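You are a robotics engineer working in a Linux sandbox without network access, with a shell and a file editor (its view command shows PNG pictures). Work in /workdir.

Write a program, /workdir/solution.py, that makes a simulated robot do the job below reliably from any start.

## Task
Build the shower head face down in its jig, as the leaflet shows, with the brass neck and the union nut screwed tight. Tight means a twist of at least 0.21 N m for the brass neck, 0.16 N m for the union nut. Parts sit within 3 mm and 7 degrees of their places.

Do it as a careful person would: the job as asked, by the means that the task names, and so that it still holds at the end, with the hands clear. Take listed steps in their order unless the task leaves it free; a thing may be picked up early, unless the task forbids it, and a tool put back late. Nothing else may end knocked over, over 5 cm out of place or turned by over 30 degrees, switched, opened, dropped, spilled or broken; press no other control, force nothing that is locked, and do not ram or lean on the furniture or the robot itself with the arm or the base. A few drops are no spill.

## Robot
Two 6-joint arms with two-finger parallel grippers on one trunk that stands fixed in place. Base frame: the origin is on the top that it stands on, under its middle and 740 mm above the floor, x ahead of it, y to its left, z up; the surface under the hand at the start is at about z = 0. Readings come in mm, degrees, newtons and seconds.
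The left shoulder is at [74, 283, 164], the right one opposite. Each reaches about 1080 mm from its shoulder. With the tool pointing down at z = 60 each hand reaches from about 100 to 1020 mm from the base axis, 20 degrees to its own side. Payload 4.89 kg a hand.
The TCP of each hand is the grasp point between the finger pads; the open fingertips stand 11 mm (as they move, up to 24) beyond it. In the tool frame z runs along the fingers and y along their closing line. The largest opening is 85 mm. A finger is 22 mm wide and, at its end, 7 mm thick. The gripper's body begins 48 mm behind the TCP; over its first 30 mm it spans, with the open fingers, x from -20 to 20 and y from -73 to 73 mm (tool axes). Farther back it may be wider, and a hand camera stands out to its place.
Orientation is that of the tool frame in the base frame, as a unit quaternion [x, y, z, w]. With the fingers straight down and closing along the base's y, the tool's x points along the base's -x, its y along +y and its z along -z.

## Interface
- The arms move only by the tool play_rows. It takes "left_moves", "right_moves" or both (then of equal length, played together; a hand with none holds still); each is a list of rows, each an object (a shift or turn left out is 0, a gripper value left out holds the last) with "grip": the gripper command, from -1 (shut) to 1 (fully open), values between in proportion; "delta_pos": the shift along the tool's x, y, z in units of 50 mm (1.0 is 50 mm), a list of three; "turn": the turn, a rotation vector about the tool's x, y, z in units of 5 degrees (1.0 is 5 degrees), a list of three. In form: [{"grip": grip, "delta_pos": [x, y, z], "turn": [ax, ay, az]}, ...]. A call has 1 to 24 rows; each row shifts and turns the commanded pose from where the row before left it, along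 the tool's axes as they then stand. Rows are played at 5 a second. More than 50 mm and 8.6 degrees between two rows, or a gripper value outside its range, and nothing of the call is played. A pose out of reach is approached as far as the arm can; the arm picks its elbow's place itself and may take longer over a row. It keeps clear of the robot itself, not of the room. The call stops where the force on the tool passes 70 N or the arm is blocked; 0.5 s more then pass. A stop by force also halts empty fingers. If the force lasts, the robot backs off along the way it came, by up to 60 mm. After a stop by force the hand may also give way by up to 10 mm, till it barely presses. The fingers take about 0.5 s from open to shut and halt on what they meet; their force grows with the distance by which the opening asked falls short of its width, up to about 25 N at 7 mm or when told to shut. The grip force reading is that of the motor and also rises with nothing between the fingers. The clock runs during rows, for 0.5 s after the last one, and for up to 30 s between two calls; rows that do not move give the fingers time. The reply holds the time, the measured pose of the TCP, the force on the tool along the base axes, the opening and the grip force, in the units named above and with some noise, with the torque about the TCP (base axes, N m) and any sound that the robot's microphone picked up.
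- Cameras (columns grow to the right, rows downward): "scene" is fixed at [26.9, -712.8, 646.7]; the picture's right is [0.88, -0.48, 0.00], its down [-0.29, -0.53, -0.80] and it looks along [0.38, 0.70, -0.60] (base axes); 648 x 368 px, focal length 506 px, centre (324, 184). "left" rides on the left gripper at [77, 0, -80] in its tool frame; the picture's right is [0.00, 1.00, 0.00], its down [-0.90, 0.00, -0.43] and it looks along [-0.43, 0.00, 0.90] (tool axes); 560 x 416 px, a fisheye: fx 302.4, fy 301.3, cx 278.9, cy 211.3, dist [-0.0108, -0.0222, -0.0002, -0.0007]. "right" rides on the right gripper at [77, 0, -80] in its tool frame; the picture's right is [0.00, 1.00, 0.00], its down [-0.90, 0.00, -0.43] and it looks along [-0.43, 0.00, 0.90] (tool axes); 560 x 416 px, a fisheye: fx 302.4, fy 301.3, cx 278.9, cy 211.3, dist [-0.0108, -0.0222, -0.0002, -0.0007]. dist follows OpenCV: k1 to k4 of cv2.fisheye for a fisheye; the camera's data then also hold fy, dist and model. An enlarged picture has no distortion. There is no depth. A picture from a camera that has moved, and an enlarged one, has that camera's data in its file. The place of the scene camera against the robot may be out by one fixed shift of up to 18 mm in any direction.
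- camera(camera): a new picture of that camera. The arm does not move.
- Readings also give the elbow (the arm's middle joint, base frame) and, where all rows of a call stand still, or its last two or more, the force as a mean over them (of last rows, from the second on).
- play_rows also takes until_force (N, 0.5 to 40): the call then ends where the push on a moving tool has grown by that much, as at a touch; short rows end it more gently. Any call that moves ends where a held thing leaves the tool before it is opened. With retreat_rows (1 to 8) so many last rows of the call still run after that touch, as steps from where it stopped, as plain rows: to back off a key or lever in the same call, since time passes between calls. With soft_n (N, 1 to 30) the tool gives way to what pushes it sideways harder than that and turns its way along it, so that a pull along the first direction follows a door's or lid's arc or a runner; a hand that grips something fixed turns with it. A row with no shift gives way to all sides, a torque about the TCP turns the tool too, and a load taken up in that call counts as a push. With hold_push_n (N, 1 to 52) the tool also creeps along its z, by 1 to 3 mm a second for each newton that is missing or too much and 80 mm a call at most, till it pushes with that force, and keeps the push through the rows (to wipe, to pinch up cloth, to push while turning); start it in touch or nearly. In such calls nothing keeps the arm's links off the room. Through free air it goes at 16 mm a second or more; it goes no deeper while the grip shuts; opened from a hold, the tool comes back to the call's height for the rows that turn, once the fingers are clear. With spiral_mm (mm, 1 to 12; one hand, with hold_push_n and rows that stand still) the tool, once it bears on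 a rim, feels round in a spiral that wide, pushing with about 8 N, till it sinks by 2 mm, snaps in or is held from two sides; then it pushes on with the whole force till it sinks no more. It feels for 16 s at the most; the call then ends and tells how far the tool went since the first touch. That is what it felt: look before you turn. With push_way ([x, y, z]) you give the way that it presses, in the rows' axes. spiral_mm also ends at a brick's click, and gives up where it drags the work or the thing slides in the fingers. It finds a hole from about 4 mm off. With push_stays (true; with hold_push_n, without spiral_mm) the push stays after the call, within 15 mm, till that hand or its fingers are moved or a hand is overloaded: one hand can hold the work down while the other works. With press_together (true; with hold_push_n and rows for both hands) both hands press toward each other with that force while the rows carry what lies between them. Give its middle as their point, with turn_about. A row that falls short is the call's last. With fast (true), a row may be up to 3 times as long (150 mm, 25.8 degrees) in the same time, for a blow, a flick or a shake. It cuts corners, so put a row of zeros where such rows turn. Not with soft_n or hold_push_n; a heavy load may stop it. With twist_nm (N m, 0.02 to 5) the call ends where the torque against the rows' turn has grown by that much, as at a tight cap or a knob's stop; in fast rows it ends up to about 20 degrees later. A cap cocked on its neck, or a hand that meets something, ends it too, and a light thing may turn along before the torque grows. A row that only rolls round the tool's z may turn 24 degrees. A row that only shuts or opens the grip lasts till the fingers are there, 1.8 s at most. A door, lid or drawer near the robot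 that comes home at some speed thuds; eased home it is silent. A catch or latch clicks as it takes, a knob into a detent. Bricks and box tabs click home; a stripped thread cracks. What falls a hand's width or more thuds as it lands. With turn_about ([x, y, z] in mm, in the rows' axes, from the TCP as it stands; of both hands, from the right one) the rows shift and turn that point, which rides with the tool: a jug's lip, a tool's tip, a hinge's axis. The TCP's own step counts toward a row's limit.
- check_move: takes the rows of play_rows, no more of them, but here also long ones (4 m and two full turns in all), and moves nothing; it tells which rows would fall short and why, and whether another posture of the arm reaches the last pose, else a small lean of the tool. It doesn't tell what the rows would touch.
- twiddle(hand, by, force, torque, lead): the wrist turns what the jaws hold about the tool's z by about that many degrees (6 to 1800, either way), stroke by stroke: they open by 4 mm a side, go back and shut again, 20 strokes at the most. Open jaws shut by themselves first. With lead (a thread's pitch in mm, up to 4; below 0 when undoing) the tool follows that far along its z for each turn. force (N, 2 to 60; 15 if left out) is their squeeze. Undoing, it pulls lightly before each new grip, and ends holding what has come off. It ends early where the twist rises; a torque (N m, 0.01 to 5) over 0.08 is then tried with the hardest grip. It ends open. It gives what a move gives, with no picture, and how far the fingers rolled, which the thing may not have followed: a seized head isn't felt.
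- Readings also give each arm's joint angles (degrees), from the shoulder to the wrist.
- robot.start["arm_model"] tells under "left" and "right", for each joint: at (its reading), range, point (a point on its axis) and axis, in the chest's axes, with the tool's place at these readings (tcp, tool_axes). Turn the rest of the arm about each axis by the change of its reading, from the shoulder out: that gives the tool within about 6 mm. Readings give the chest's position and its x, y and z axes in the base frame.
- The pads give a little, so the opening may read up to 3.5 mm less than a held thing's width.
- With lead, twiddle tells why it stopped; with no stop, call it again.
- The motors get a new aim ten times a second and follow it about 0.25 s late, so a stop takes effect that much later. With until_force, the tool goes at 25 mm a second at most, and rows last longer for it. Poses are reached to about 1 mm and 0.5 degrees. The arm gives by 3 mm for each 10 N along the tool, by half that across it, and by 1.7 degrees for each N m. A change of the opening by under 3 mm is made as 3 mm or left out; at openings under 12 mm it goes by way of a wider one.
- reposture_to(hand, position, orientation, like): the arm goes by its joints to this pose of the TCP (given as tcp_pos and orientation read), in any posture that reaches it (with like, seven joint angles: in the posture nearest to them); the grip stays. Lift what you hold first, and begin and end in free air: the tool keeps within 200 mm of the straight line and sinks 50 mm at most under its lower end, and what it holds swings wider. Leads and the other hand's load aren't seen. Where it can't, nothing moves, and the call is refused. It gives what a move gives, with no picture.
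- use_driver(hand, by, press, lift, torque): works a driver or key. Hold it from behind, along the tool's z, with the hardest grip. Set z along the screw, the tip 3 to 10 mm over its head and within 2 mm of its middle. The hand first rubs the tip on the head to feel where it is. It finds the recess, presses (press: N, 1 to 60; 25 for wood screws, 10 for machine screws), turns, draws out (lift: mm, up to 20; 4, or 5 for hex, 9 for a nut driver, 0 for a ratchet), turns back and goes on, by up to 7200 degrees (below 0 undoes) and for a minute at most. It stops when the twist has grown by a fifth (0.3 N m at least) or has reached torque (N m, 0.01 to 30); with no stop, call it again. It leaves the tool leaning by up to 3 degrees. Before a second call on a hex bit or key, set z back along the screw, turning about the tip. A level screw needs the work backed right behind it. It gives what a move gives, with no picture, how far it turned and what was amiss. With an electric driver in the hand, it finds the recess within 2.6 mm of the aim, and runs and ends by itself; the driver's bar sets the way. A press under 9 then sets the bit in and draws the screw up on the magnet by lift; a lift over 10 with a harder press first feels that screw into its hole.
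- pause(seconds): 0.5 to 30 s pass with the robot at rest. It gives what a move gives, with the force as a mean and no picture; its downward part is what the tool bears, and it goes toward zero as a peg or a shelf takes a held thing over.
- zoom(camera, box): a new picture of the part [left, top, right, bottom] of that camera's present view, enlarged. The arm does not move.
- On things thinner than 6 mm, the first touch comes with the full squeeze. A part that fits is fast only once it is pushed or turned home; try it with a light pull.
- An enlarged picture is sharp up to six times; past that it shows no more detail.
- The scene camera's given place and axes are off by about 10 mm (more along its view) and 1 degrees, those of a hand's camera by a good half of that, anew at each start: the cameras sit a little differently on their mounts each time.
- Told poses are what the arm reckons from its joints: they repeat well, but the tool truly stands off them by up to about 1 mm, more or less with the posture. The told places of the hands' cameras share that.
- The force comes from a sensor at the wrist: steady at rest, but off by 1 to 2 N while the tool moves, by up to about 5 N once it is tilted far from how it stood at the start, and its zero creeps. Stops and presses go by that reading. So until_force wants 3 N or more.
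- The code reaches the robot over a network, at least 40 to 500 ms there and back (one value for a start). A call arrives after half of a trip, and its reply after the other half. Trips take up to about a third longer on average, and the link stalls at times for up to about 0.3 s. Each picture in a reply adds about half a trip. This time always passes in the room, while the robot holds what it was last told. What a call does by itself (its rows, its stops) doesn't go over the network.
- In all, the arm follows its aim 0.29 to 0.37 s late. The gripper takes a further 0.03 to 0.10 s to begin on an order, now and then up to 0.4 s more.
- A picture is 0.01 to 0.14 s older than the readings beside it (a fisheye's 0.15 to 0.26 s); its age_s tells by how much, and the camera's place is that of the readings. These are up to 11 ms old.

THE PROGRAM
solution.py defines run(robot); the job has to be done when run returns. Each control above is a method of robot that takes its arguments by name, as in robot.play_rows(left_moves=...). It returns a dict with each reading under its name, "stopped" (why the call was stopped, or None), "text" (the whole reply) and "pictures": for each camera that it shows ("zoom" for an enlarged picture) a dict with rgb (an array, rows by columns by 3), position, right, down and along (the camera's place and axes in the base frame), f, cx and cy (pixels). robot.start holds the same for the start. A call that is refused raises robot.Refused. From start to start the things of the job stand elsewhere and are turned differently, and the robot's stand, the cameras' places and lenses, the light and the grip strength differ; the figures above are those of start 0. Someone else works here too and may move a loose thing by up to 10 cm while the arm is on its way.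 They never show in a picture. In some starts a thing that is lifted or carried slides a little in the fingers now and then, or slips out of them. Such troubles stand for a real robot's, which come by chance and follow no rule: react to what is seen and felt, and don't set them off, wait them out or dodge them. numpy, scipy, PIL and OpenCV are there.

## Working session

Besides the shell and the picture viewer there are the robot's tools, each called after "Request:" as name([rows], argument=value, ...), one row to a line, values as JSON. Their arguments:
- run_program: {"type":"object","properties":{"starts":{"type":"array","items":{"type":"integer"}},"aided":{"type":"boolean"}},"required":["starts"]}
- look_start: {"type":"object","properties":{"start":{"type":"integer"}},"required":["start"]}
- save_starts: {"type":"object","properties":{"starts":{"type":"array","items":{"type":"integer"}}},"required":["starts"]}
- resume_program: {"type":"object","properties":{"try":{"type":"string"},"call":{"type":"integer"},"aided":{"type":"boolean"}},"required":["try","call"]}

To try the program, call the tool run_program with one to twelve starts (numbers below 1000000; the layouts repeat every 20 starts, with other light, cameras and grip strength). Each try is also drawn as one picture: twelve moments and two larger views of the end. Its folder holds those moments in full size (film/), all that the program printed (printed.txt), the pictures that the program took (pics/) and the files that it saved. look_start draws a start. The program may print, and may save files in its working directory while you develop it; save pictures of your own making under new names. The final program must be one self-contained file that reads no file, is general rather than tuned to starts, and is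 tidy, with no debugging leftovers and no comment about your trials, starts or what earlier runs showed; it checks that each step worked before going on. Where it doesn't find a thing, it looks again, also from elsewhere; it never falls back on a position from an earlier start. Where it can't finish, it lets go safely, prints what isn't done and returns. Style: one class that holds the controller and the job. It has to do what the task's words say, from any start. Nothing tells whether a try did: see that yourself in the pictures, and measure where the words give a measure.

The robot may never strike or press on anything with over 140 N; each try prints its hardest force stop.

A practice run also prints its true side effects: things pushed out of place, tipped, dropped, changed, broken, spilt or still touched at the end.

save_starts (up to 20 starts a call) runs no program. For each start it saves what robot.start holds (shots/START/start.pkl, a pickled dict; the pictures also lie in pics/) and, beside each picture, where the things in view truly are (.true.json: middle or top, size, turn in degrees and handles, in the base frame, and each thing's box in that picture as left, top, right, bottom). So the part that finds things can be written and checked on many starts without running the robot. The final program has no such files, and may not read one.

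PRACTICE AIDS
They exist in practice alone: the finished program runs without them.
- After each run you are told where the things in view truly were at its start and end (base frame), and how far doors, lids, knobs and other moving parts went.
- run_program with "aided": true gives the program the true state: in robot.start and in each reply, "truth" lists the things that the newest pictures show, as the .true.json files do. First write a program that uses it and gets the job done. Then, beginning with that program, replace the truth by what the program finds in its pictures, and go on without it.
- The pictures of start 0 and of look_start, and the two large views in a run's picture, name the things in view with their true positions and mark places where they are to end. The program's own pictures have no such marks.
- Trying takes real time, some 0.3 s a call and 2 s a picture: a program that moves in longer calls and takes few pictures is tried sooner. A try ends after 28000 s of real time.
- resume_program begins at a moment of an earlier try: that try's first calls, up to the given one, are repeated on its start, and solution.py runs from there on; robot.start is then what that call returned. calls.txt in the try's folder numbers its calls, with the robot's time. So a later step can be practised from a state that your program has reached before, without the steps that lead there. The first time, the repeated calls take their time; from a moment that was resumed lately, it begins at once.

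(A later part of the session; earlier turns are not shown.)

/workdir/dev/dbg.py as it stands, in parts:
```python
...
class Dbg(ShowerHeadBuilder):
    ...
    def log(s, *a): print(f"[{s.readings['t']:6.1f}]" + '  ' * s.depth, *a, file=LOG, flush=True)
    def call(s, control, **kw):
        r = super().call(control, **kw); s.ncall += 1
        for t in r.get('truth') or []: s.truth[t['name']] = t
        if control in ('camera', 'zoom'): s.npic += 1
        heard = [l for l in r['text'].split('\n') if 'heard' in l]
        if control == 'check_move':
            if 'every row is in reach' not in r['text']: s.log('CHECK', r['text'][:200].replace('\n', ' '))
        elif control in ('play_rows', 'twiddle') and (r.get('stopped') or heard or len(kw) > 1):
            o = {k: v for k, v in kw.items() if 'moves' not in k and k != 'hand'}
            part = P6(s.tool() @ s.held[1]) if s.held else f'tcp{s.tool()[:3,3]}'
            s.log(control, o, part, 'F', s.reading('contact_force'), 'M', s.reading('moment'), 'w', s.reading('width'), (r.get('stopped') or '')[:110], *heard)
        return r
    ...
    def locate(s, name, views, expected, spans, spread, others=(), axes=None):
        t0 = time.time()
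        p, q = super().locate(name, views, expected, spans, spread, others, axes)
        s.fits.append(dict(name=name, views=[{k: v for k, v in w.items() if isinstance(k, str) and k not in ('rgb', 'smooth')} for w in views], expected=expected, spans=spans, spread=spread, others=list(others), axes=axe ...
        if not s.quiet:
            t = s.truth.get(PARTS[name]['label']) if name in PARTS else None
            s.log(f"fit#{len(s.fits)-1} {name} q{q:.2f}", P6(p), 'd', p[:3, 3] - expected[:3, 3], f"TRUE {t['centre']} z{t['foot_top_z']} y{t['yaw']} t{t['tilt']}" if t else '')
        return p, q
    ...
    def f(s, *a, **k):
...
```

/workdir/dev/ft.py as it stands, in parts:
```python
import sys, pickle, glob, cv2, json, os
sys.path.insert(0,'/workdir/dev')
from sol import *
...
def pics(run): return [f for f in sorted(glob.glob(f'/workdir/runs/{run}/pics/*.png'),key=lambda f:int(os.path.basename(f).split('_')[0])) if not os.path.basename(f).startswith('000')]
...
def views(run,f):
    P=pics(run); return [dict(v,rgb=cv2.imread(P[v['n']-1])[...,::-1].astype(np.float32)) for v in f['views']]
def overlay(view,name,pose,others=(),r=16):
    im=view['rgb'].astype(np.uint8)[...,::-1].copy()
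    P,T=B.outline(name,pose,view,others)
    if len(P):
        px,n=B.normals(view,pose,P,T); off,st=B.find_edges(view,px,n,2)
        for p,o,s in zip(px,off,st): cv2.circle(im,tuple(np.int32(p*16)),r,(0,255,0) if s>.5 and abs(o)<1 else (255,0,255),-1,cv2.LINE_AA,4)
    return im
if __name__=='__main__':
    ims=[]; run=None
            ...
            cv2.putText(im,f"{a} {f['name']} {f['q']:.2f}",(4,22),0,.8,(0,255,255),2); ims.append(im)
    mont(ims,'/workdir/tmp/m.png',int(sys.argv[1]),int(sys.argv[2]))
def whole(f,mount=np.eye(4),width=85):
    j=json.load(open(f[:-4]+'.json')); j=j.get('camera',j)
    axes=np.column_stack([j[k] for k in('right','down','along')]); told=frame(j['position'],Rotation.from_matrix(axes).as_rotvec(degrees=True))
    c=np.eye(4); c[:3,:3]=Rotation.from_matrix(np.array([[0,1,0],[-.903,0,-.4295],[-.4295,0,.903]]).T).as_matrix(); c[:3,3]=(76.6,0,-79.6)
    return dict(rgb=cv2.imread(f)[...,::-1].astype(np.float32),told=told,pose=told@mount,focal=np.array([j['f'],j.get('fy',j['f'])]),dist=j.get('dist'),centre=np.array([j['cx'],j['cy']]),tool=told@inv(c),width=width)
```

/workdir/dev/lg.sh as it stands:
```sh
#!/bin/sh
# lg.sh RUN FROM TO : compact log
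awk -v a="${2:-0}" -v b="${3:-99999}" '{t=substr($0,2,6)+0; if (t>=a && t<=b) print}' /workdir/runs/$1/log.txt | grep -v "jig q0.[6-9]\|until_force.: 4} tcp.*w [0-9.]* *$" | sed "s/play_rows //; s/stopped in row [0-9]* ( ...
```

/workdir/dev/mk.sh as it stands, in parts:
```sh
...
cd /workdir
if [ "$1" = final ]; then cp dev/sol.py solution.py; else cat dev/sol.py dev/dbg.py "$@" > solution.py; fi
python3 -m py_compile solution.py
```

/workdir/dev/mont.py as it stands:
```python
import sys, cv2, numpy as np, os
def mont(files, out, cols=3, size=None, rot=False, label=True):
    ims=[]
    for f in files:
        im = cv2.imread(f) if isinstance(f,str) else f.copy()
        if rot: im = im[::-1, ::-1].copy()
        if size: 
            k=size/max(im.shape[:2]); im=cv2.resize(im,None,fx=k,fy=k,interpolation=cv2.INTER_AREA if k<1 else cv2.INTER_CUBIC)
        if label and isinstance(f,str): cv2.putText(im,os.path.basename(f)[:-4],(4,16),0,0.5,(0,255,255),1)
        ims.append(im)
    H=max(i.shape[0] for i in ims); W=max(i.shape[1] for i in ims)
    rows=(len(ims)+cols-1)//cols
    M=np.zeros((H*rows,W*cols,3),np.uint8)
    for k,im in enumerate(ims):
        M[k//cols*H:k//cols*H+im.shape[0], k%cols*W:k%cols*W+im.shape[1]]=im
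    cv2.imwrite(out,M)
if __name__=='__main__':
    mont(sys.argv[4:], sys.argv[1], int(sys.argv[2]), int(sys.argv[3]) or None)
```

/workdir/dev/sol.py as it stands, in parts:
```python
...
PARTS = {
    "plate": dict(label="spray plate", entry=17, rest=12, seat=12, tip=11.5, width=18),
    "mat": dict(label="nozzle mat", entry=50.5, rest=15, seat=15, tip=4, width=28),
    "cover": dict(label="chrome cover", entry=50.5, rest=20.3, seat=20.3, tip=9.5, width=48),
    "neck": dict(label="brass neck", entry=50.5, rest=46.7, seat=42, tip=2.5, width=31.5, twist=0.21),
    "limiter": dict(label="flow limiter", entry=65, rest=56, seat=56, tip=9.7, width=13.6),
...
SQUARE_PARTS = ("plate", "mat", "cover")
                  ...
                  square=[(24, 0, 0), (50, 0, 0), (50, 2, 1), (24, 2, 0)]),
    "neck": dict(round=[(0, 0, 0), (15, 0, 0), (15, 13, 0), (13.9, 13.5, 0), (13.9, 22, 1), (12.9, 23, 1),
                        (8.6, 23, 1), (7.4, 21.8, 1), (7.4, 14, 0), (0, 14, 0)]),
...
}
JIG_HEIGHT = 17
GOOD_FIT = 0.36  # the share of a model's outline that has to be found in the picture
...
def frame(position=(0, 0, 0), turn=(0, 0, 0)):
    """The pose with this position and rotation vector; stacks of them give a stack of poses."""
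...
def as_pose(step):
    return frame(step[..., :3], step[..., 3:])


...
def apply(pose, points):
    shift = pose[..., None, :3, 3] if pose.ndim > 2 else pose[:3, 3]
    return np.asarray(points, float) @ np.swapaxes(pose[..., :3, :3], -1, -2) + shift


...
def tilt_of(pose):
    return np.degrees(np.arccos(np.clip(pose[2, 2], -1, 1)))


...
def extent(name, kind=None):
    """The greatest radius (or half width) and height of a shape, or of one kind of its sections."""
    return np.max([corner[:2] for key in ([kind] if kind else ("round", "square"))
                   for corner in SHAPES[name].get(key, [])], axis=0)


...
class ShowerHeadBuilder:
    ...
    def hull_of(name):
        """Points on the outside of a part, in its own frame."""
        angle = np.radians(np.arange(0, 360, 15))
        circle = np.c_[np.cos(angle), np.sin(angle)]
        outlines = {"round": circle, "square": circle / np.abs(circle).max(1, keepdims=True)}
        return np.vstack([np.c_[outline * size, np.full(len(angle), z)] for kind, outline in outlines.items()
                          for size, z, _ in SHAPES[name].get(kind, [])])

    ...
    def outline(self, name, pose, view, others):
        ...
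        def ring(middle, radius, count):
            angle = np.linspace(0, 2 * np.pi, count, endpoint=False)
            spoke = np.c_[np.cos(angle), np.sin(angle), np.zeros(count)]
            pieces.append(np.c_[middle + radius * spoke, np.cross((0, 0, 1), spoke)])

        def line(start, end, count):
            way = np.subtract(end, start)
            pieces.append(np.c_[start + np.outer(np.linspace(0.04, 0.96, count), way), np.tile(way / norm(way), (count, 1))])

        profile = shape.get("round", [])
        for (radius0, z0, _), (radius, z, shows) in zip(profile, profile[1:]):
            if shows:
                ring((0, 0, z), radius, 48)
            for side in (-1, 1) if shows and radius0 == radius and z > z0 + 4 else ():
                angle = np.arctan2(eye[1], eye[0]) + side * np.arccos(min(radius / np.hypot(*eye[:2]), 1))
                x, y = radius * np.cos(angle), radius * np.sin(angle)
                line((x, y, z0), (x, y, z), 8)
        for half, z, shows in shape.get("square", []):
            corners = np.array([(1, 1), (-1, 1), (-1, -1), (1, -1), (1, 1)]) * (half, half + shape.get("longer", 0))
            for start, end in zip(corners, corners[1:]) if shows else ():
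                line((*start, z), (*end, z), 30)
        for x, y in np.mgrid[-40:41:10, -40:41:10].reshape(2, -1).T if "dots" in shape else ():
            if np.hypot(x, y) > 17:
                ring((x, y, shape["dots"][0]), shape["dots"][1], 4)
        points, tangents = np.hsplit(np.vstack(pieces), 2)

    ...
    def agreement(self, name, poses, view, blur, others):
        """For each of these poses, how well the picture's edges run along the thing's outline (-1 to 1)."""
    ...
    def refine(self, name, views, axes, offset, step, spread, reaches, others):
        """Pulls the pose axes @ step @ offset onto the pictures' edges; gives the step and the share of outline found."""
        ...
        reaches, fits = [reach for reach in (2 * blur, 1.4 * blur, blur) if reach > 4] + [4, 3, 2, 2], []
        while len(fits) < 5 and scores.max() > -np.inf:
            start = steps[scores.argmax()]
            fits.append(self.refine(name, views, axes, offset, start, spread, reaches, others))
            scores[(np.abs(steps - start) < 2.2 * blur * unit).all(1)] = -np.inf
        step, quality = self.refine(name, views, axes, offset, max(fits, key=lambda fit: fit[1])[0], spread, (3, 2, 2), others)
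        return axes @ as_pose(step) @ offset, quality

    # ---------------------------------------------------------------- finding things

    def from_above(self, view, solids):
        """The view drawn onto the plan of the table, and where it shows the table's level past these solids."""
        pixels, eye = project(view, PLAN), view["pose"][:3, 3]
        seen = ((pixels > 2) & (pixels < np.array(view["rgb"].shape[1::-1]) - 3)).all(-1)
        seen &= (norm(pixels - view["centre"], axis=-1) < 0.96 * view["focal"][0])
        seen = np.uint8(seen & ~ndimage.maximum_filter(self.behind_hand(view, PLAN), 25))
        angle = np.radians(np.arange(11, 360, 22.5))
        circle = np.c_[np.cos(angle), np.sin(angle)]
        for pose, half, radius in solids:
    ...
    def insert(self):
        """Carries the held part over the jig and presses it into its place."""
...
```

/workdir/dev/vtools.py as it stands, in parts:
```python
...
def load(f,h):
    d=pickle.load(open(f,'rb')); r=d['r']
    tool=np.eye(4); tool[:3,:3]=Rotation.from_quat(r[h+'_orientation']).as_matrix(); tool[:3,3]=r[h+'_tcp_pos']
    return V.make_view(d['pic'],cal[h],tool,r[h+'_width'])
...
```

```bash
cd /workdir; cat > tmp/a.py <<'E'
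import sys; sys.path.insert(0,'/workdir/dev')
from ft import *
D=pickle.load(open('/workdir/runs/022_start1/data.pkl','rb'))
ims=[]
for k,(n,v,t) in enumerate(D):
    print(k,n,t['centre'],t['yaw'],t['tilt'],t['foot_top_z'],v['pose'][:3,3])
    if t['tilt']>5:
        im=v['rgb'][...,::-1].copy(); cv2.putText(im,f"{k} {n} t{t['tilt']}",(4,22),0,.8,(0,255,255),2); ims.append(im)
mont(ims,'/workdir/tmp/m.png',5,330)
E
python3 tmp/a.py; grep -n "name" runs/022_start14/log.txt | cut -c1-200;  grep -n "name" runs/022_start5/log.txt | cut -c1-200; ls runs/022_start*/data.pkl
```

```text
0 neck [309.0, -297.0, 16.0] 36.0 103 [-6.0, 38.0] [ 227.8 -295.8  284.9]
1 neck [309.0, -297.0, 16.0] 36.0 103 [-6.0, 38.0] [ 238.3 -335.9  163.8]
2 neck [309.0, -297.0, 16.0] 36.0 103 [-6.0, 38.0] [ 239.8 -254.9  164.8]
3 limiter [172.0, -65.0, 9.0] 11.0 0 [0.0, 17.0] [ 100.9 -103.5  283.9]
4 limiter [172.0, -65.0, 9.0] 11.0 0 [0.0, 17.0] [ 130.7 -135.8  164.8]
5 limiter [172.0, -65.0, 9.0] 11.0 0 [0.0, 17.0] [102.6 -23.  165.1]
6 ball [410.0, 140.0, 12.0] 153.0 95 [-4.0, 27.0] [342.2 175.1 295.2]
7 ball [410.0, 140.0, 12.0] 153.0 95 [-4.0, 27.0] [345.7  98.4 175. ]
8 ball [410.0, 140.0, 12.0] 153.0 95 [-4.0, 27.0] [341.1 175.7 174.3]
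9 nut [423.0, -94.0, 19.0] -178.0 90 [-7.0, 45.0] [ 351.8 -133.3  284.2]
10 nut [423.0, -94.0, 19.0] -178.0 90 [-7.0, 45.0] [ 351.7 -134.2  164.1]
11 nut [423.0, -94.0, 19.0] -178.0 90 [-7.0, 45.0] [354.6 -51.1 164. ]
12 strainer [411.0, -304.0, 10.0] 40.0 0 [0.0, 20.0] [ 331.2 -302.7  284.2]
13 strainer [411.0, -304.0, 10.0] 40.0 0 [0.0, 20.0] [ 340.2 -343.1  165.2]
14 strainer [411.0, -304.0, 10.0] 40.0 0 [0.0, 20.0] [ 341.2 -262.   164.3]
15 neck [309.0, -297.0, 16.0] 36.0 103 [-6.0, 38.0] [339.8 -58.4 440. ]
16 limiter [172.0, -65.0, 9.0] 11.0 0 [0.0, 17.0] [339.8 -58.4 440. ]
17 ball [410.0, 140.0, 12.0] 153.0 95 [-4.0, 27.0] [339.8 -58.4 440. ]
18 nut [423.0, -94.0, 19.0] -178.0 90 [-7.0, 45.0] [339.8 -58.4 440. ]
19 strainer [411.0, -304.0, 10.0] 40.0 0 [0.0, 20.0] [339.8 -58.4 440. ]
20 neck [309.0, -297.0, 16.0] 36.0 103 [-6.0, 38.0] [344.2  56.8 448.3]
21 limiter [172.0, -65.0, 9.0] 11.0 0 [0.0, 17.0] [344.3  56.8 448.3]
22 ball [410.0, 140.0, 12.0] 153.0 95 [-4.0, 27.0] [344.3  56.8 448.3]
23 nut [423.0, -94.0, 19.0] -178.0 90 [-7.0, 45.0] [344.3  56.8 448.3]
24 strainer [411.0, -304.0, 10.0] 40.0 0 [0.0, 20.0] [344.2  56.8 448.3]
43:[ 136.1] {'name': 'brass neck', 'centre': [169.0, -141.0, 12.0], 'size': [32.0, 32.0, 23.0], 'yaw': 9.0, 'tilt': 180, 'foot_top_z': [0.0, 23.0]}
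50:[ 177.9] {'name': 'flow limiter', 'centre': [454.0, -13.0, 7.0], 'size': [14.0, 14.0, 17.0], 'yaw': 33.0, 'tilt': 90, 'foot_top_z': [0.0, 15.0]}
57:[ 229.4] {'name': 'swivel ball', 'centre': [480.0, 105.0, 12.0], 'size': [25.0, 25.0, 33.0], 'yaw': -29.0, 'tilt': 95, 'foot_top_z': [-7.0, 31.0]}
64:[ 271.9] {'name': 'union nut', 'centre': [389.0, -315.0, 19.0], 'size': [38.0, 38.0, 25.0], 'yaw': 90.0, 'tilt': 90, 'foot_top_z': [-8.0, 46.0]}
77:    b.grip(85); b.go_above(here,200,range(0,360,30)); b.picture(); c=np.array(b.truth[PARTS[name]['label']]['centre'])
66:[ 178.2] {'name': 'brass neck', 'centre': [386.0, 110.0, 16.0], 'size': [32.0, 32.0, 23.0], 'yaw': -32.0, 'tilt': 90, 'foot_top_z': [-4.0, 36.0]}
73:[ 229.6] {'name': 'flow limiter', 'centre': [420.0, -140.0, 7.0], 'size': [14.0, 14.0, 17.0], 'yaw': -171.0, 'tilt': 90, 'foot_top_z': [-2.0, 16.0]}
80:[ 271.3] {'name': 'swivel ball', 'centre': [261.0, -156.0, 12.0], 'size': [25.0, 25.0, 33.0], 'yaw': 65.0, 'tilt': 95, 'foot_top_z': [-7.0, 30.0]}
92:    b.grip(85); b.go_above(here,200,range(0,360,30)); b.picture(); c=np.array(b.truth[PARTS[name]['label']]['centre'])
runs/022_start1/data.pkl
```

View /workdir/tmp/m.png

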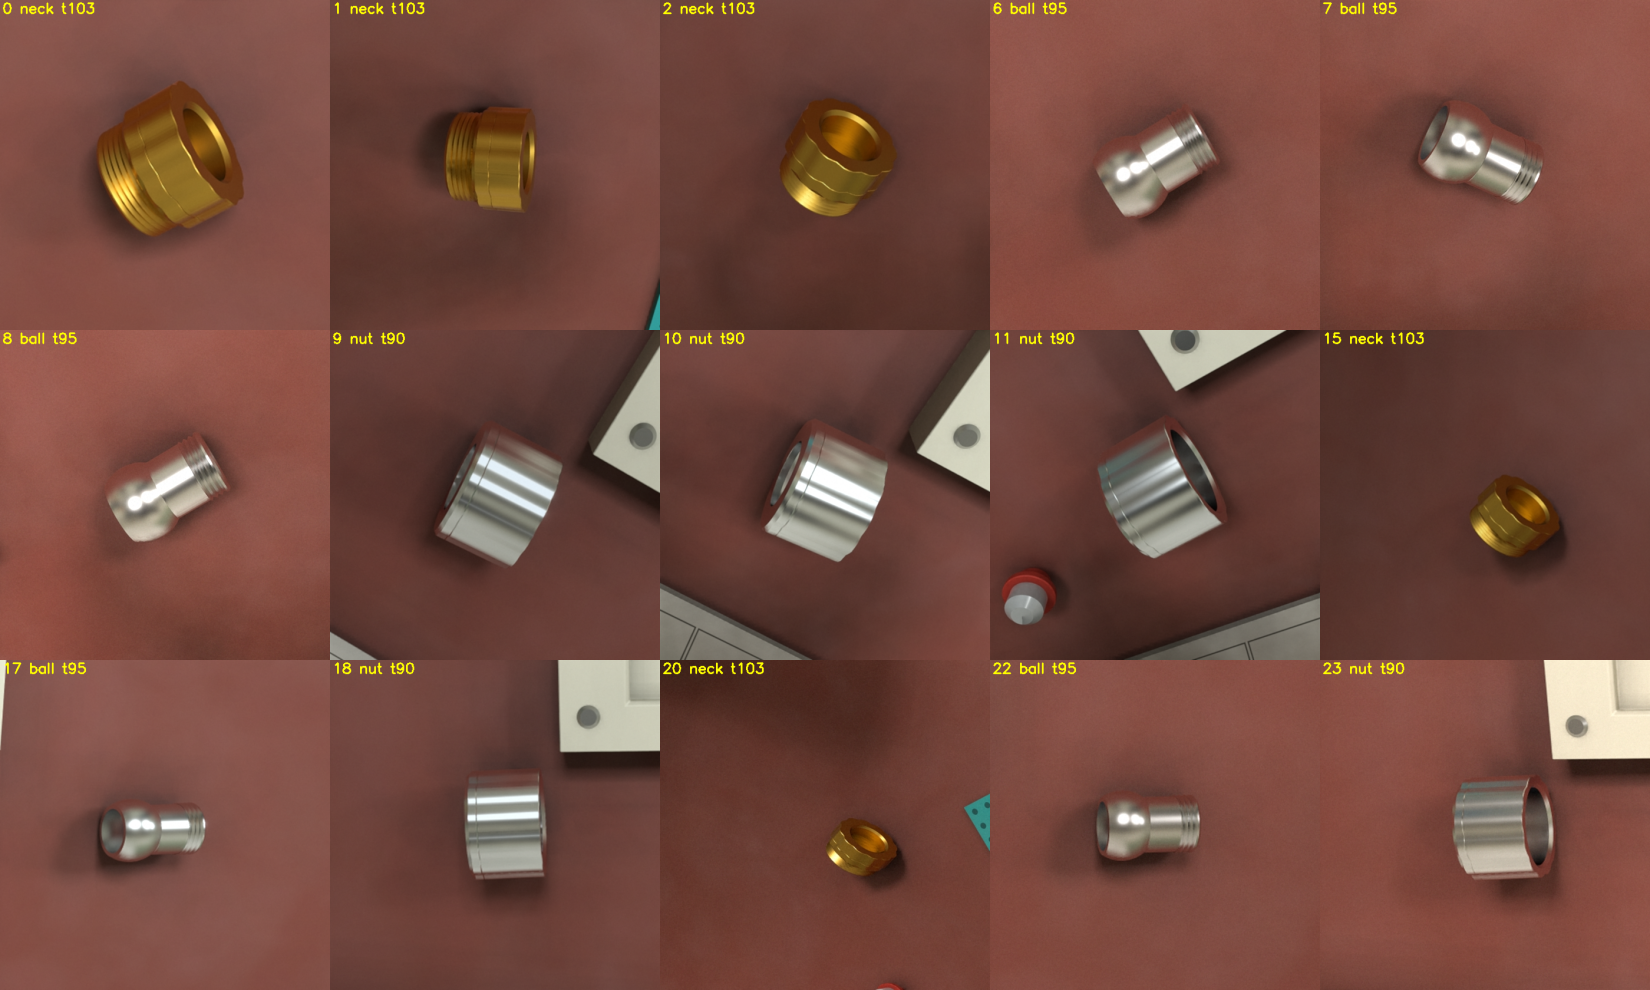

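```bash
cd /workdir; for r in 019_start1 021_start0 021_start2 021_start4 021_start6 021_start9 021_start18 022_start1 022_start3 022_start5 022_start14; do echo "== $r"; grep -n "left the\|!!\|heard" runs/$r/log.txt | grep -v "no clear way" | sed "s/play_rows //; s/  */ /g" | cut -c1-230; done; sed -n 1,12p runs/021_start2/calls.txt
```

```text
== 019_start1
== 021_start0
== 021_start2
144:[ 506.1] {} [ 195.7 -136.1 20.2] h-15.2 t0.2 F [0.0, -0.8, 0.0] M [0.11, -0.01, 0.0] w 0.0 stopped in row 3 (right hand): the held thing left the tool; the commanded pose is now the measured one
145:[ 506.1] !! it slipped out of the fingers
241:[ 592.5] !! it isn't where it was seen
== 021_start4
174:[ 632.8] !! the fingers met something on their way down
== 021_start6
94:[ 306.4] {} [405.2 285.5 51.9] h20.4 t0.4 F [0.1, -0.1, 0.2] M [0.0, 0.04, 0.02] w 0.0 stopped in row 6 (left hand): the held thing left the tool; the commanded pose is now the measured one
95:[ 306.4] !! it slipped out of the fingers
146:[ 566.4] {} [315.8 42.1 76.5] h24.0 t0.4 F [0.5, 0.1, -0.2] M [0.0, 0.07, -0.02] w 0.0 stopped in row 12 (right hand): the held thing left the tool; the commanded pose is now the measured one
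147:[ 566.4] !! it slipped out of the fingers
== 021_start9
== 021_start18
== 022_start1
== 022_start3
98:[ 243.4] {} [ 182.3 -237.6 54.7] h-30.4 t25.1 F [-0.6, 1.0, 0.6] M [-0.12, -0.11, -0.03] w 0.0 stopped in row 13 (right hand): the held thing left the tool; the commanded pose is now the measured one
106:[ 292.9] {} [236.2 231.6 55.5] h47.4 t24.3 F [0.8, -0.3, -0.1] M [0.01, 0.07, 0.03] w 0.0 stopped in row 15 (left hand): the held thing left the tool; the commanded pose is now the measured one
== 022_start5
== 022_start14
70:[ 284.1] {} [ 281.7 -340.1 52.2] h-2.0 t1.7 F [-0.5, -0.4, -1.3] M [0.03, -0.03, -0.05] w 0.0 stopped in row 3 (right hand): the held thing left the tool; the commanded pose is now the measured one
1 1.1 s play_rows
2 2.2 s play_rows
3 2.3 s check_move
4 4.4 s play_rows
5 4.5 s check_move
6 10.0 s play_rows
7 11.9 s play_rows
8 12.0 s check_move
9 17.3 s play_rows
10 17.4 s camera
11 17.5 s check_move
12 22.1 s play_rows
```

```bash
cd /workdir; dev/lg.sh 021_start6 290 400 170 | grep -v "id#.*:0\.[0-2][0-9] [a-z]*:0" | head -40; echo ...; dev/lg.sh 021_start6 545 640 170 | grep -v "id#[0-9]* .*\] h[-0-9.]* t[0-9.]* [a-z]*:0\.[0-2]" | head -40; sed -n 240,252p runs/022_start1/calls.txt; grep state runs/022_start1/log.txt
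```

```text
[ 294.4] fit#176 cover q0.84 [408.2 333. -0.5] h24.1 t0.0 d [-0.7 0.1 -0.5] TRUE [408.0, 333.0, 11.0] z[0.0, 22.0] y-156.0 t0
[ 303.1] fit#177 cover q0.83 [408.6 332.6 19.6] h24.1 t0.1 d [ 0. -0.5 -0. ] TRUE [409.0, 333.0, 31.0] z[20.0, 42.0] y-156.0 t0
[ 303.1] -> w48.0 held [ -0.6 -0.3 -30.9 0.2 0. 0.4] lean-0 head24
[ 303.1] insert left
[ 306.4] {} [405.2 285.5 51.9] h20.4 t0.4 F [0.1, -0.1, 0.2] M [0.0, 0.04, 0.02] w 0.0 stopped in row 6 (left hand): the held thing left the tool; the commanded pose is n
[ 306.4] !! it slipped out of the fingers
[ 306.4] recover left
[ 310.0] search left cover
[ 314.9] scan left
[ 314.9] id#178 [408.6 325. -0.9] h21.7 t0.1 cover:0.87
[ 314.9] -> neck(312,-261 t0 q0.67) ball(167,75 t0 q0.72) nut(157,9 t0 q0.94) limiter(462,-18 t0 q0.78) strainer(96,66 t0 q0.77) cover(409,325 t0 q0.87)
[ 314.9] take left cover
[ 322.3] fit#179 cover q0.84 [408.6 325.1 -0.6] h21.8 t0.0 d [ 0. 0.1 -0.6] TRUE [408.0, 325.0, 11.0] z[0.0, 22.0] y-158.0 t0
[ 331.5] fit#180 cover q0.83 [408.9 324.2 19.8] h21.7 t0.1 d [ 0.3 -0.6 0.1] TRUE [409.0, 325.0, 31.0] z[20.0, 42.0] y-158.0 t0
[ 331.5] -> w48.0 held [ -0.2 -0.4 -31.1 0.3 -0.2 0.2] lean0 head22
[ 331.5] insert left
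[ 338.3] fit#181 cover q0.78 [280.7 49.4 61.5] h-0.4 t0.3 d [ 0.2 -0.1 0.3] TRUE [280.0, 50.0, 73.0] z[61.0, 84.0] y-180.0 t0
[ 350.4] {until_force: 4} [280.5 49.1 20. ] h0.1 t0.1 F [-0.3, -0.2, 0.8] M [0.02, -0.04, 0.0] w 48.0 TOUCH
[ 352.4] {hold_push_n: 8} [280.3 49.1 19.9] h0.1 t0.2 F [-1.3, 0.9, 5.7] M [0.02, -0.01, 0.01] w 48.0 
[ 356.3] inspect left cover
[ 365.9] fit#185 cover q0.71 [279.9 48.8 19.8] h0.1 t0.1 d [-0.1 -0.5 -0.5] TRUE [280.0, 50.0, 31.0] z[20.0, 42.0] y-179.0 t0
[ 365.9] take left neck
[ 381.8] fit#186 neck q0.83 [ 312.9 -261.5 0.7] h0.0 t0.1 d [ 1.2 -0.2 0.7] TRUE [314.0, -261.0, 12.0] z[0.0, 23.0] y57.0 t0
[ 390.1] fit#187 neck q0.87 [ 312.8 -262.3 21. ] h-0.0 t0.3 d [-0.1 -0.9 -0. ] TRUE [314.0, -261.0, 32.0] z[20.0, 43.0] y57.0 t0
[ 390.1] -> w32.1 held [ 0.2 -0.7 -26. 0.1 0.3 0.3] lean-0 head-0
[ 390.1] insert right
[ 397.0] fit#188 neck q0.84 [278.2 48.9 63.7] h59.9 t0.2 d [-1. 0.1 -1.1] TRUE [279.0, 50.0, 75.0] z[64.0, 87.0] y117.0 t0
...
[ 546.2] fit#196 neck q0.72 [280.1 49.6 41.6] h-0.3 t1.2 d [ 0.1 0.3 -5.1] TRUE [280.0, 50.0, 53.0] z[42.0, 65.0] y107.0 t0
[ 546.2] take right limiter
[ 553.9] fit#197 limiter q0.78 [463.2 -18. -0. ] h0.0 t0.3 d [ 1.7 0.1 -0. ] TRUE [464.0, -17.0, 9.0] z[0.0, 17.0] y-55.0 t0
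[ 561.8] fit#198 limiter q0.71 [463.7 -18. 20.3] h0.0 t0.3 d [ 0.7 0.2 -0. ] TRUE [464.0, -17.0, 29.0] z[20.0, 37.0] y-55.0 t0
[ 561.8] -> w14.1 held [ 0.9 -0.2 -34.2 -0.2 -0.1 -30.1] lean0 head30
[ 561.8] insert right
[ 566.4] {} [315.8 42.1 76.5] h24.0 t0.4 F [0.5, 0.1, -0.2] M [0.0, 0.07, -0.02] w 0.0 stopped in row 12 (right hand): the held thing left the tool; the commanded pose is
[ 566.4] !! it slipped out of the fingers
[ 566.4] recover right
[ 569.6] search right limiter
[ 587.2] scan left
[ 587.2] id#207 [419.3 32.8 -0.2] h0.0 t0.2 limiter:0.80 strainer:0.40 ball:0.18 nut:0.14
[ 587.2] -> ball(167,75 t0 q0.72) nut(157,9 t0 q0.94) strainer(96,66 t0 q0.77) limiter(419,33 t0 q0.80)
[ 587.2] take left limiter
[ 600.2] fit#227 limiter q0.82 [419.8 33.4 -0. ] h0.0 t0.3 d [ 0.4 0.6 -0. ] TRUE [420.0, 34.0, 9.0] z[0.0, 17.0] y-33.0 t0
[ 608.6] fit#228 limiter q0.74 [419.6 33.2 19.8] h-0.0 t0.2 d [ 0. -0.5 -0.4] TRUE [420.0, 34.0, 29.0] z[20.0, 37.0] y-33.0 t0
[ 608.6] -> w14.1 held [ 0.7 -0.5 -34.1 0. -0.5 29.9] lean1 head-30
[ 608.6] insert left
[ 613.5] fit#229 limiter q0.71 [280.7 50. 76.8] h-0.5 t0.1 d [0.1 0.4 0.5] TRUE [280.0, 50.0, 85.0] z[77.0, 94.0] y-33.0 t0
[ 627.7] {until_force: 4} [280.3 49.5 56.1] h-0.5 t0.1 F [-0.5, -0.3, 0.4] M [0.07, -0.05, 0.02] w 14.1 TOUCH
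[ 629.8] {hold_push_n: 8} [280.4 49.5 56. ] h-0.5 t0.1 F [-2.2, 1.0, 8.2] M [0.12, -0.02, 0.01] w 14.1 
[ 633.7] inspect left limiter
240 426.8 s check_move
241 432.4 s play_rows
242 432.8 s check_move
243 438.3 s play_rows
244 438.7 s camera
245 439.3 s zoom
246 439.9 s zoom
247 440.4 s zoom
248 440.9 s zoom
249 441.5 s zoom
[ 438.3] state 249
```

```bash
cd /workdir; cp dev/sol.py dev/sol_v2.py; python3 - <<'E'
import re
s=open('dev/sol.py').read()
old=s[s.index('        profile = shape.get("round", [])\n'):s.index('        for half, z, shows in shape.get("square", []):')]
new='''        profile, fallen = shape.get("round", []), "square" not in shape and tilt_of(pose) > FALLEN
        for (radius0, z0, _), (radius, z, shows) in zip(profile, profile[1:]):
            if shows == 1 or (shows and fallen):
                ring((0, 0, z), radius, 48)
            if z > z0 + 1.5 if fallen else shows == 1 and radius0 == radius and z > z0 + 4:
                grazing = (radius0 + (radius - radius0) * (eye[2] - z0) / (z - z0)) / np.hypot(*eye[:2])
                for side in (-1, 1) if abs(grazing) < 1 else ():
                    angle = np.arctan2(eye[1], eye[0]) + side * np.arccos(grazing)
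                    spoke = np.array([np.cos(angle), np.sin(angle)])
                    line((*radius0 * spoke, z0), (*radius * spoke, z), int(z - z0) + 1 if fallen else 8)
'''
s=s.replace(old,new)
old=s[s.index('    "neck": dict(round='):s.index('JIG_HEIGHT = 17')]
new='''    "neck": dict(round=[(0, 12, 0), (9, 12, 0), (9, 0, 2), (15.5, 0, 2), (15.5, 13, 2), (13.9, 13.5, 0), (13.9, 22, 1),
                        (12.9, 23, 1), (8.6, 23, 1), (7.4, 21.8, 1), (7.4, 14, 0), (0, 14, 0)]),
    "limiter": dict(round=[(0, 0, 0), (6, 0, 2), (7, 1, 1), (7, 3.2, 1), (7, 4.8, 1), (7, 16, 1), (6, 17, 1),
                           (4, 17.2, 1), (0, 17.2, 0)]),
    "ball": dict(round=[(0, 12, 0), (8.5, 12, 0), (8.5, 0, 2), (9.4, 0, 2), (11.3, 2.9, 0), (12.4, 6.6, 0),
                        (12.4, 9.8, 0), (11.5, 13, 0), (10, 15.5, 1), (10, 26.5, 0), (10.4, 26.7, 1), (10.4, 32.1, 1),
                        (9.5, 33, 1), (8.1, 33, 1), (7, 31.8, 1), (7, 24.5, 0), (0, 24.5, 0)]),
    "nut": dict(round=[(14.5, 0, 0), (14.5, 0, 2), (18.5, 0, 2), (18.5, 21, 2), (17.9, 22, 0), (17.9, 25, 1), (11, 25, 1), (11, 23, 0), (14, 20, 0)]),
    "strainer": dict(round=[(0, 0, 0), (6, 0, 2), (6.6, 1, 1), (6.6, 7.4, 2), (10, 7.4, 1), (10, 9.6, 1),
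                            (7, 10, 1), (7, 17, 1), (4, 20, 1), (0, 20, 0)]),
}
FALLEN = 30  # the tilt from which a part counts as fallen over
'''
s=s.replace(old,new)
open('dev/sol.py','w').write(s)
E
grep -n "calibrate\|-> \[" runs/022_start14/log.txt runs/022_start5/log.txt | head -12; ls runs/022_start14/pics | grep png | tail -22 | tr '\n' ' '; ls runs/022_start5/pics | grep png | tail -18 | tr '\n' ' '; cat runs/022_start14/pics/$(ls runs/022_start14/pics | grep zoom.json | tail -1)
```

```text
runs/022_start14/log.txt:2:[  33.9]   -> [322.   6.   0.] h-0.0 t0.0 [720. -12.] [1768.    0.] [    0. -1688.] [   0. 1702.]
runs/022_start14/log.txt:3:[  33.9] calibrate right
runs/022_start14/log.txt:8:[  52.1]   -> [-5.4 -4.1  5.5  0.5 -0.2 -0. ] [329.8  -0.4   0. ] h0.2 t0.0
runs/022_start14/log.txt:9:[  59.3] calibrate left
runs/022_start14/log.txt:14:[  76.1]   -> [-0.8  4.7 -1.4 -0.3 -0.6 -0.2] [330.5   0.    0. ] h-0.6 t0.0
runs/022_start5/log.txt:2:[  36.1]   -> [272.   2.   0.] h-0.0 t0.0 [651.6 -30.3] [1732.    0.] [    0. -1700.] [   0. 1696.]
runs/022_start5/log.txt:3:[  36.1] calibrate right
runs/022_start5/log.txt:8:[  56.0]   -> [-1.5  4.9 10.8 -0.5  0.2  0.1] [281.   -0.3   0. ] h-0.3 t0.0
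runs/022_start5/log.txt:9:[  63.7] calibrate left
runs/022_start5/log.txt:14:[  82.1]   -> [-0.1  2.  -3.1  0.5 -0.  -0. ] [280.2   0.3   0. ] h0.3 t0.0
121_zoom.png 125_zoom.png 129_zoom.png 135_zoom.png 149_right.png 152_zoom.png 155_zoom.png 158_zoom.png 166_zoom.png 172_zoom.png 185_left.png 188_zoom.png 191_zoom.png 195_zoom.png 201_zoom.png 207_zoom.png 217_right.png 220_zoom.png 223_zoom.png 227_zoom.png 231_zoom.png 236_zoom.png 150_left.png 153_zoom.png 157_zoom.png 160_zoom.png 167_zoom.png 173_zoom.png 186_right.png 189_zoom.png 192_zoom.png 196_zoom.png 200_zoom.png 205_zoom.png 218_right.png 221_zoom.png 224_zoom.png 228_zoom.png 233_zoom.png 239_zoom.png {"position": [227.7, -351.7, 149.2], "right": [-0.2619, 0.9651, -0.0047], "down": [0.9301, 0.2536, 0.2657], "along": [0.2576, 0.0652, -0.964], "f": 1700.7, "cx": 178.4, "cy": -140.0, "age_s": 0.187}
```

```bash
cd /workdir; cat > dev/ds.py <<'E'
import sys; sys.path.insert(0,'/workdir/dev')
from ft import *
import re,ast
def dataset():
    out=[]
    for run,mounts in (('022_start14',dict(right=[-5.4,-4.1,5.5,.5,-.2,0],left=[-.8,4.7,-1.4,-.3,-.6,-.2])),('022_start5',dict(right=[-1.5,4.9,10.8,-.5,.2,.1],left=[-.1,2,-3.1,.5,0,0]))):
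        T=[ast.literal_eval(l[l.index('{'):]) for l in open(f'/workdir/runs/{run}/log.txt') if "{'name'" in l]
        P=pics(run); W=[k for k,f in enumerate(P) if 'zoom' not in f][-len(T):]
        for t,k in zip(T,W):
            h='left' if 'left' in P[k] else 'right'
            n=next(n for n,p in PARTS.items() if p['label']==t['name'])
            out.append((n,[whole(f,as_pose(np.array(mounts[h],float))) for f in P[k+1:k+4]],t))
    D=pickle.load(open('/workdir/runs/022_start1/data.pkl','rb'))
    for k in range(0,15,3): out.append((D[k][0],[dict(d[1],rgb=d[1]['rgb'].astype(np.float32)) for d in D[k:k+3]],D[k][2]))
    return out
if __name__=='__main__':
    ims=[]
    for n,vs,t in dataset()[:7]:
        print(n,t['centre'],t['tilt'])
        for v in vs[1:]: ims.append(v['rgb'].astype(np.uint8)[130:430,130:430,::-1])
    mont(ims,'/workdir/tmp/m.png',6,280)
E
python3 dev/ds.py
```

```text
neck [169.0, -141.0, 12.0] 180
limiter [454.0, -13.0, 7.0] 90
ball [480.0, 105.0, 12.0] 95
nut [389.0, -315.0, 19.0] 90
neck [386.0, 110.0, 16.0] 90
limiter [420.0, -140.0, 7.0] 90
ball [261.0, -156.0, 12.0] 95
```

View /workdir/tmp/m.png

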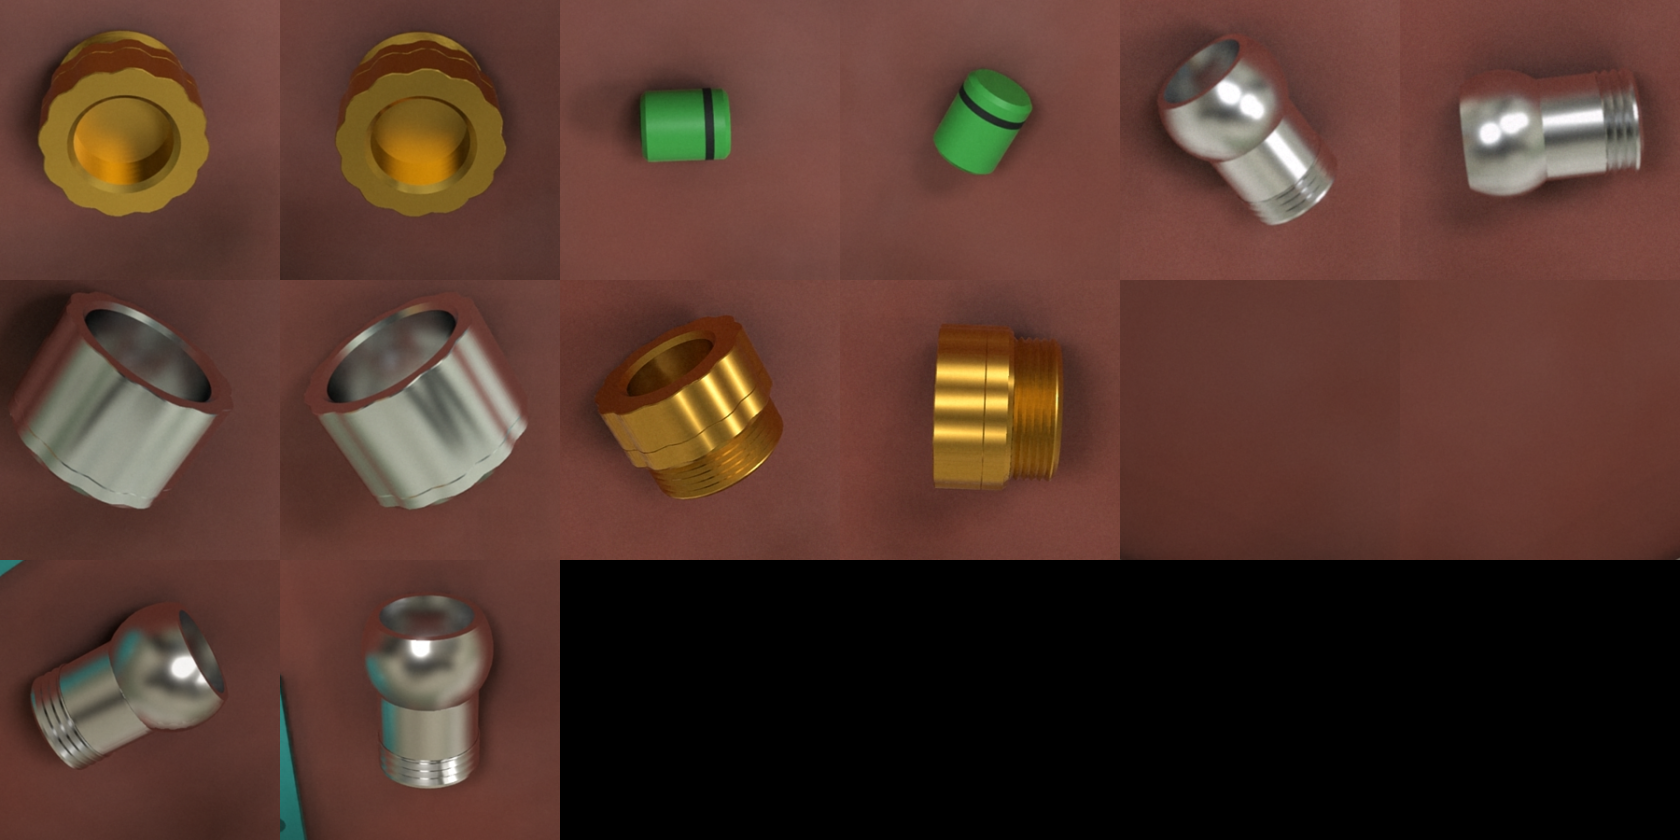

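```bash
cd /workdir; python3 - <<'E'
s=open('dev/sol.py').read()
new='''
    def locate_anyhow(self, name, views, middle, supports, others):
        """Finds a part that lies in any attitude near a point, on one of these heights; gives its pose and the fit."""
        size, height = extent(name)
        square, hull = name in SQUARE_PARTS, self.hull_of(name)
        ticks = np.linspace(-1, 1, 11) * (16 if square else 10)
        shifts = frame(np.stack(np.meshgrid(ticks, ticks, [0]), -1).reshape(-1, 3))
        blur = 0.65 * (ticks[1] - ticks[0]) * views[0]["focal"][0] / norm(middle - views[0]["pose"][:3, 3])
        starts = []
        for tilt in range(0, 41, 10) if square else range(0, 181, 15):
            for heading in np.linspace(0, 360, int((36 if square else 24) * np.sin(np.radians(tilt))) + 1, endpoint=False):
                for turn in range(0, 90, 6) if square else (0,):
                    pose = frame(turn=(0, 0, heading)) @ frame(turn=(0, tilt, 0)) @ frame((0, 0, -height / 2), (0, 0, turn))
                    for support in supports:
                        poses = frame((*middle[:2], support - apply(pose, hull)[:, 2].min())) @ shifts @ pose
                        scores = sum(self.agreement(name, poses, view, blur, others) for view in views)
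                        starts.append((scores.max(), poses[scores.argmax()]))
        fits = []
        for _, pose in sorted(starts, key=lambda start: -start[0])[:16]:
            axes = pose @ frame((0, 0, height / 2))
            step, offset, spread = np.zeros(6), inv(axes) @ pose, np.array([4, 4, 4, 8, 8, 5 if square else 0.01])
            for reaches in ((2 * blur, 1.4 * blur, blur, 4), (4, 3, 2, 2)):
                step, quality = self.refine(name, views, axes, offset, step, spread, reaches, others)
            fits.append((axes @ as_pose(step) @ offset, quality))
        self.tmp = fits, sorted([s[0] for s in starts])[::-1][:16]
        return max(fits, key=lambda fit: fit[1])

    # ---------------------------------------------------------------- finding things
'''
s=s.replace('\n    # ---------------------------------------------------------------- finding things\n',new)
s=s.replace('(0, 12, 0), (9, 12, 0), (9, 0, 2), (15.5, 0, 2)','(0, 12, 0), (8.8, 12, 0), (8.8, 1.3, 2), (10.2, 0, 2), (15.5, 0, 2)')
open('dev/sol.py','w').write(s)
E
cat > tmp/a.py <<'E'
import sys,time; sys.path.insert(0,'/workdir/dev')
from ds import *
def shrink(v,k):
    return dict(v,rgb=cv2.resize(v['rgb'],None,fx=k,fy=k,interpolation=cv2.INTER_AREA),focal=v['focal']*k,centre=(v['centre']+.5)*k-.5)
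ims=[]; res=[]
for n,vs,t in dataset():
    if t['tilt']==0 or t['centre'][:2]==[420,-140]: res.append(None); continue
    t0=time.time(); c=np.array(t['centre'])
    sm=[shrink(v,.5) for v in vs[1:]]
    p,q=B.locate_anyhow(n,sm,c+(4,-5,0),[0],())
    mid=apply(p,(0,0,extent(n)[1]/2)); res.append(p)
    print(n,t['tilt'],f'q{q:.2f} t{tilt_of(p):.0f}',mid-c,f'{time.time()-t0:.1f}s',' '.join(f"{f[1]:.2f}/{np.degrees(np.arccos(np.clip(f[0][:3,2]@p[:3,2],-1,1))):.0f}" for f in B.tmp[0]))
    for v in vs[1:]: ims.append(overlay(v,n,p,r=20)[130:430,130:430])
mont(ims,'/workdir/tmp/m.png',6,300)
pickle.dump(res,open('/workdir/tmp/res.pkl','wb'))
E
python3 tmp/a.py
```

```text
neck 180 q0.59 t178 [-0.7 -0.7 -0.4] 2.7s 0.59/0 0.58/0 0.53/3 0.36/26 0.54/3 0.34/156 0.33/166 0.54/4 0.35/154 0.33/36 0.39/25 0.34/154 0.34/152 0.42/24 0.58/0 0.32/158
limiter 90 q0.46 t150 [0.1 0.4 0.3] 2.6s 0.43/38 0.43/38 0.45/15 0.44/19 0.46/8 0.34/43 0.31/142 0.40/95 0.38/53 0.46/0 0.33/172 0.44/16 0.43/8 0.42/24 0.32/144 0.42/37
ball 95 q0.47 t97 [ 0.4  0.3 -0.5] 3.3s 0.24/28 0.47/0 0.46/5 0.23/151 0.24/155 0.34/9 0.27/143 0.18/100 0.23/135 0.25/68 0.19/108 0.17/79 0.20/79 0.28/170 0.28/138 0.26/79
nut 90 q0.51 t88 [ 1.  -0.3 -0.7] 2.1s 0.51/0 0.28/80 0.38/6 0.39/90 0.30/112 0.25/71 0.27/72 0.25/88 0.32/73 0.26/92 0.24/105 0.19/122 0.33/74 0.27/108 0.32/88 0.33/89
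neck 90 q0.67 t91 [0.2 0.6 0.7] 2.8s 0.67/0 0.65/1 0.25/95 0.26/84 0.28/107 0.24/76 0.24/89 0.28/62 0.25/107 0.25/91 0.28/76 0.31/85 0.27/53 0.29/69 0.26/82 0.30/91
ball 95 q0.53 t96 [ 0.9  0.1 -0.7] 3.0s 0.53/0 0.28/29 0.31/30 0.51/2 0.27/56 0.35/175 0.41/10 0.37/13 0.29/16 0.36/89 0.32/92 0.26/157 0.31/135 0.25/88 0.23/61 0.27/101
neck 103 q0.65 t103 [ 0.6 -0.2 -0.5] 2.7s 0.64/0 0.33/171 0.64/0 0.27/86 0.65/0 0.27/156 0.64/0 0.64/0 0.27/97 0.61/1 0.25/91 0.27/86 0.24/80 0.26/97 0.30/91 0.24/77
ball 95 q0.47 t97 [-0.5 -0.1 -0.2] 3.1s 0.27/48 0.40/2 0.26/154 0.24/36 0.47/0 0.31/137 0.25/122 0.30/42 0.23/145 0.36/178 0.31/92 0.39/11 0.30/147 0.23/100 0.34/25 0.29/148
nut 90 q0.55 t90 [ 0.2  0.3 -0.1] 2.2s 0.26/91 0.25/89 0.23/91 0.25/86 0.26/94 0.55/0 0.24/84 0.26/87 0.24/91 0.28/100 0.47/179 0.25/77 0.25/90 0.24/100 0.22/77 0.23/78
```

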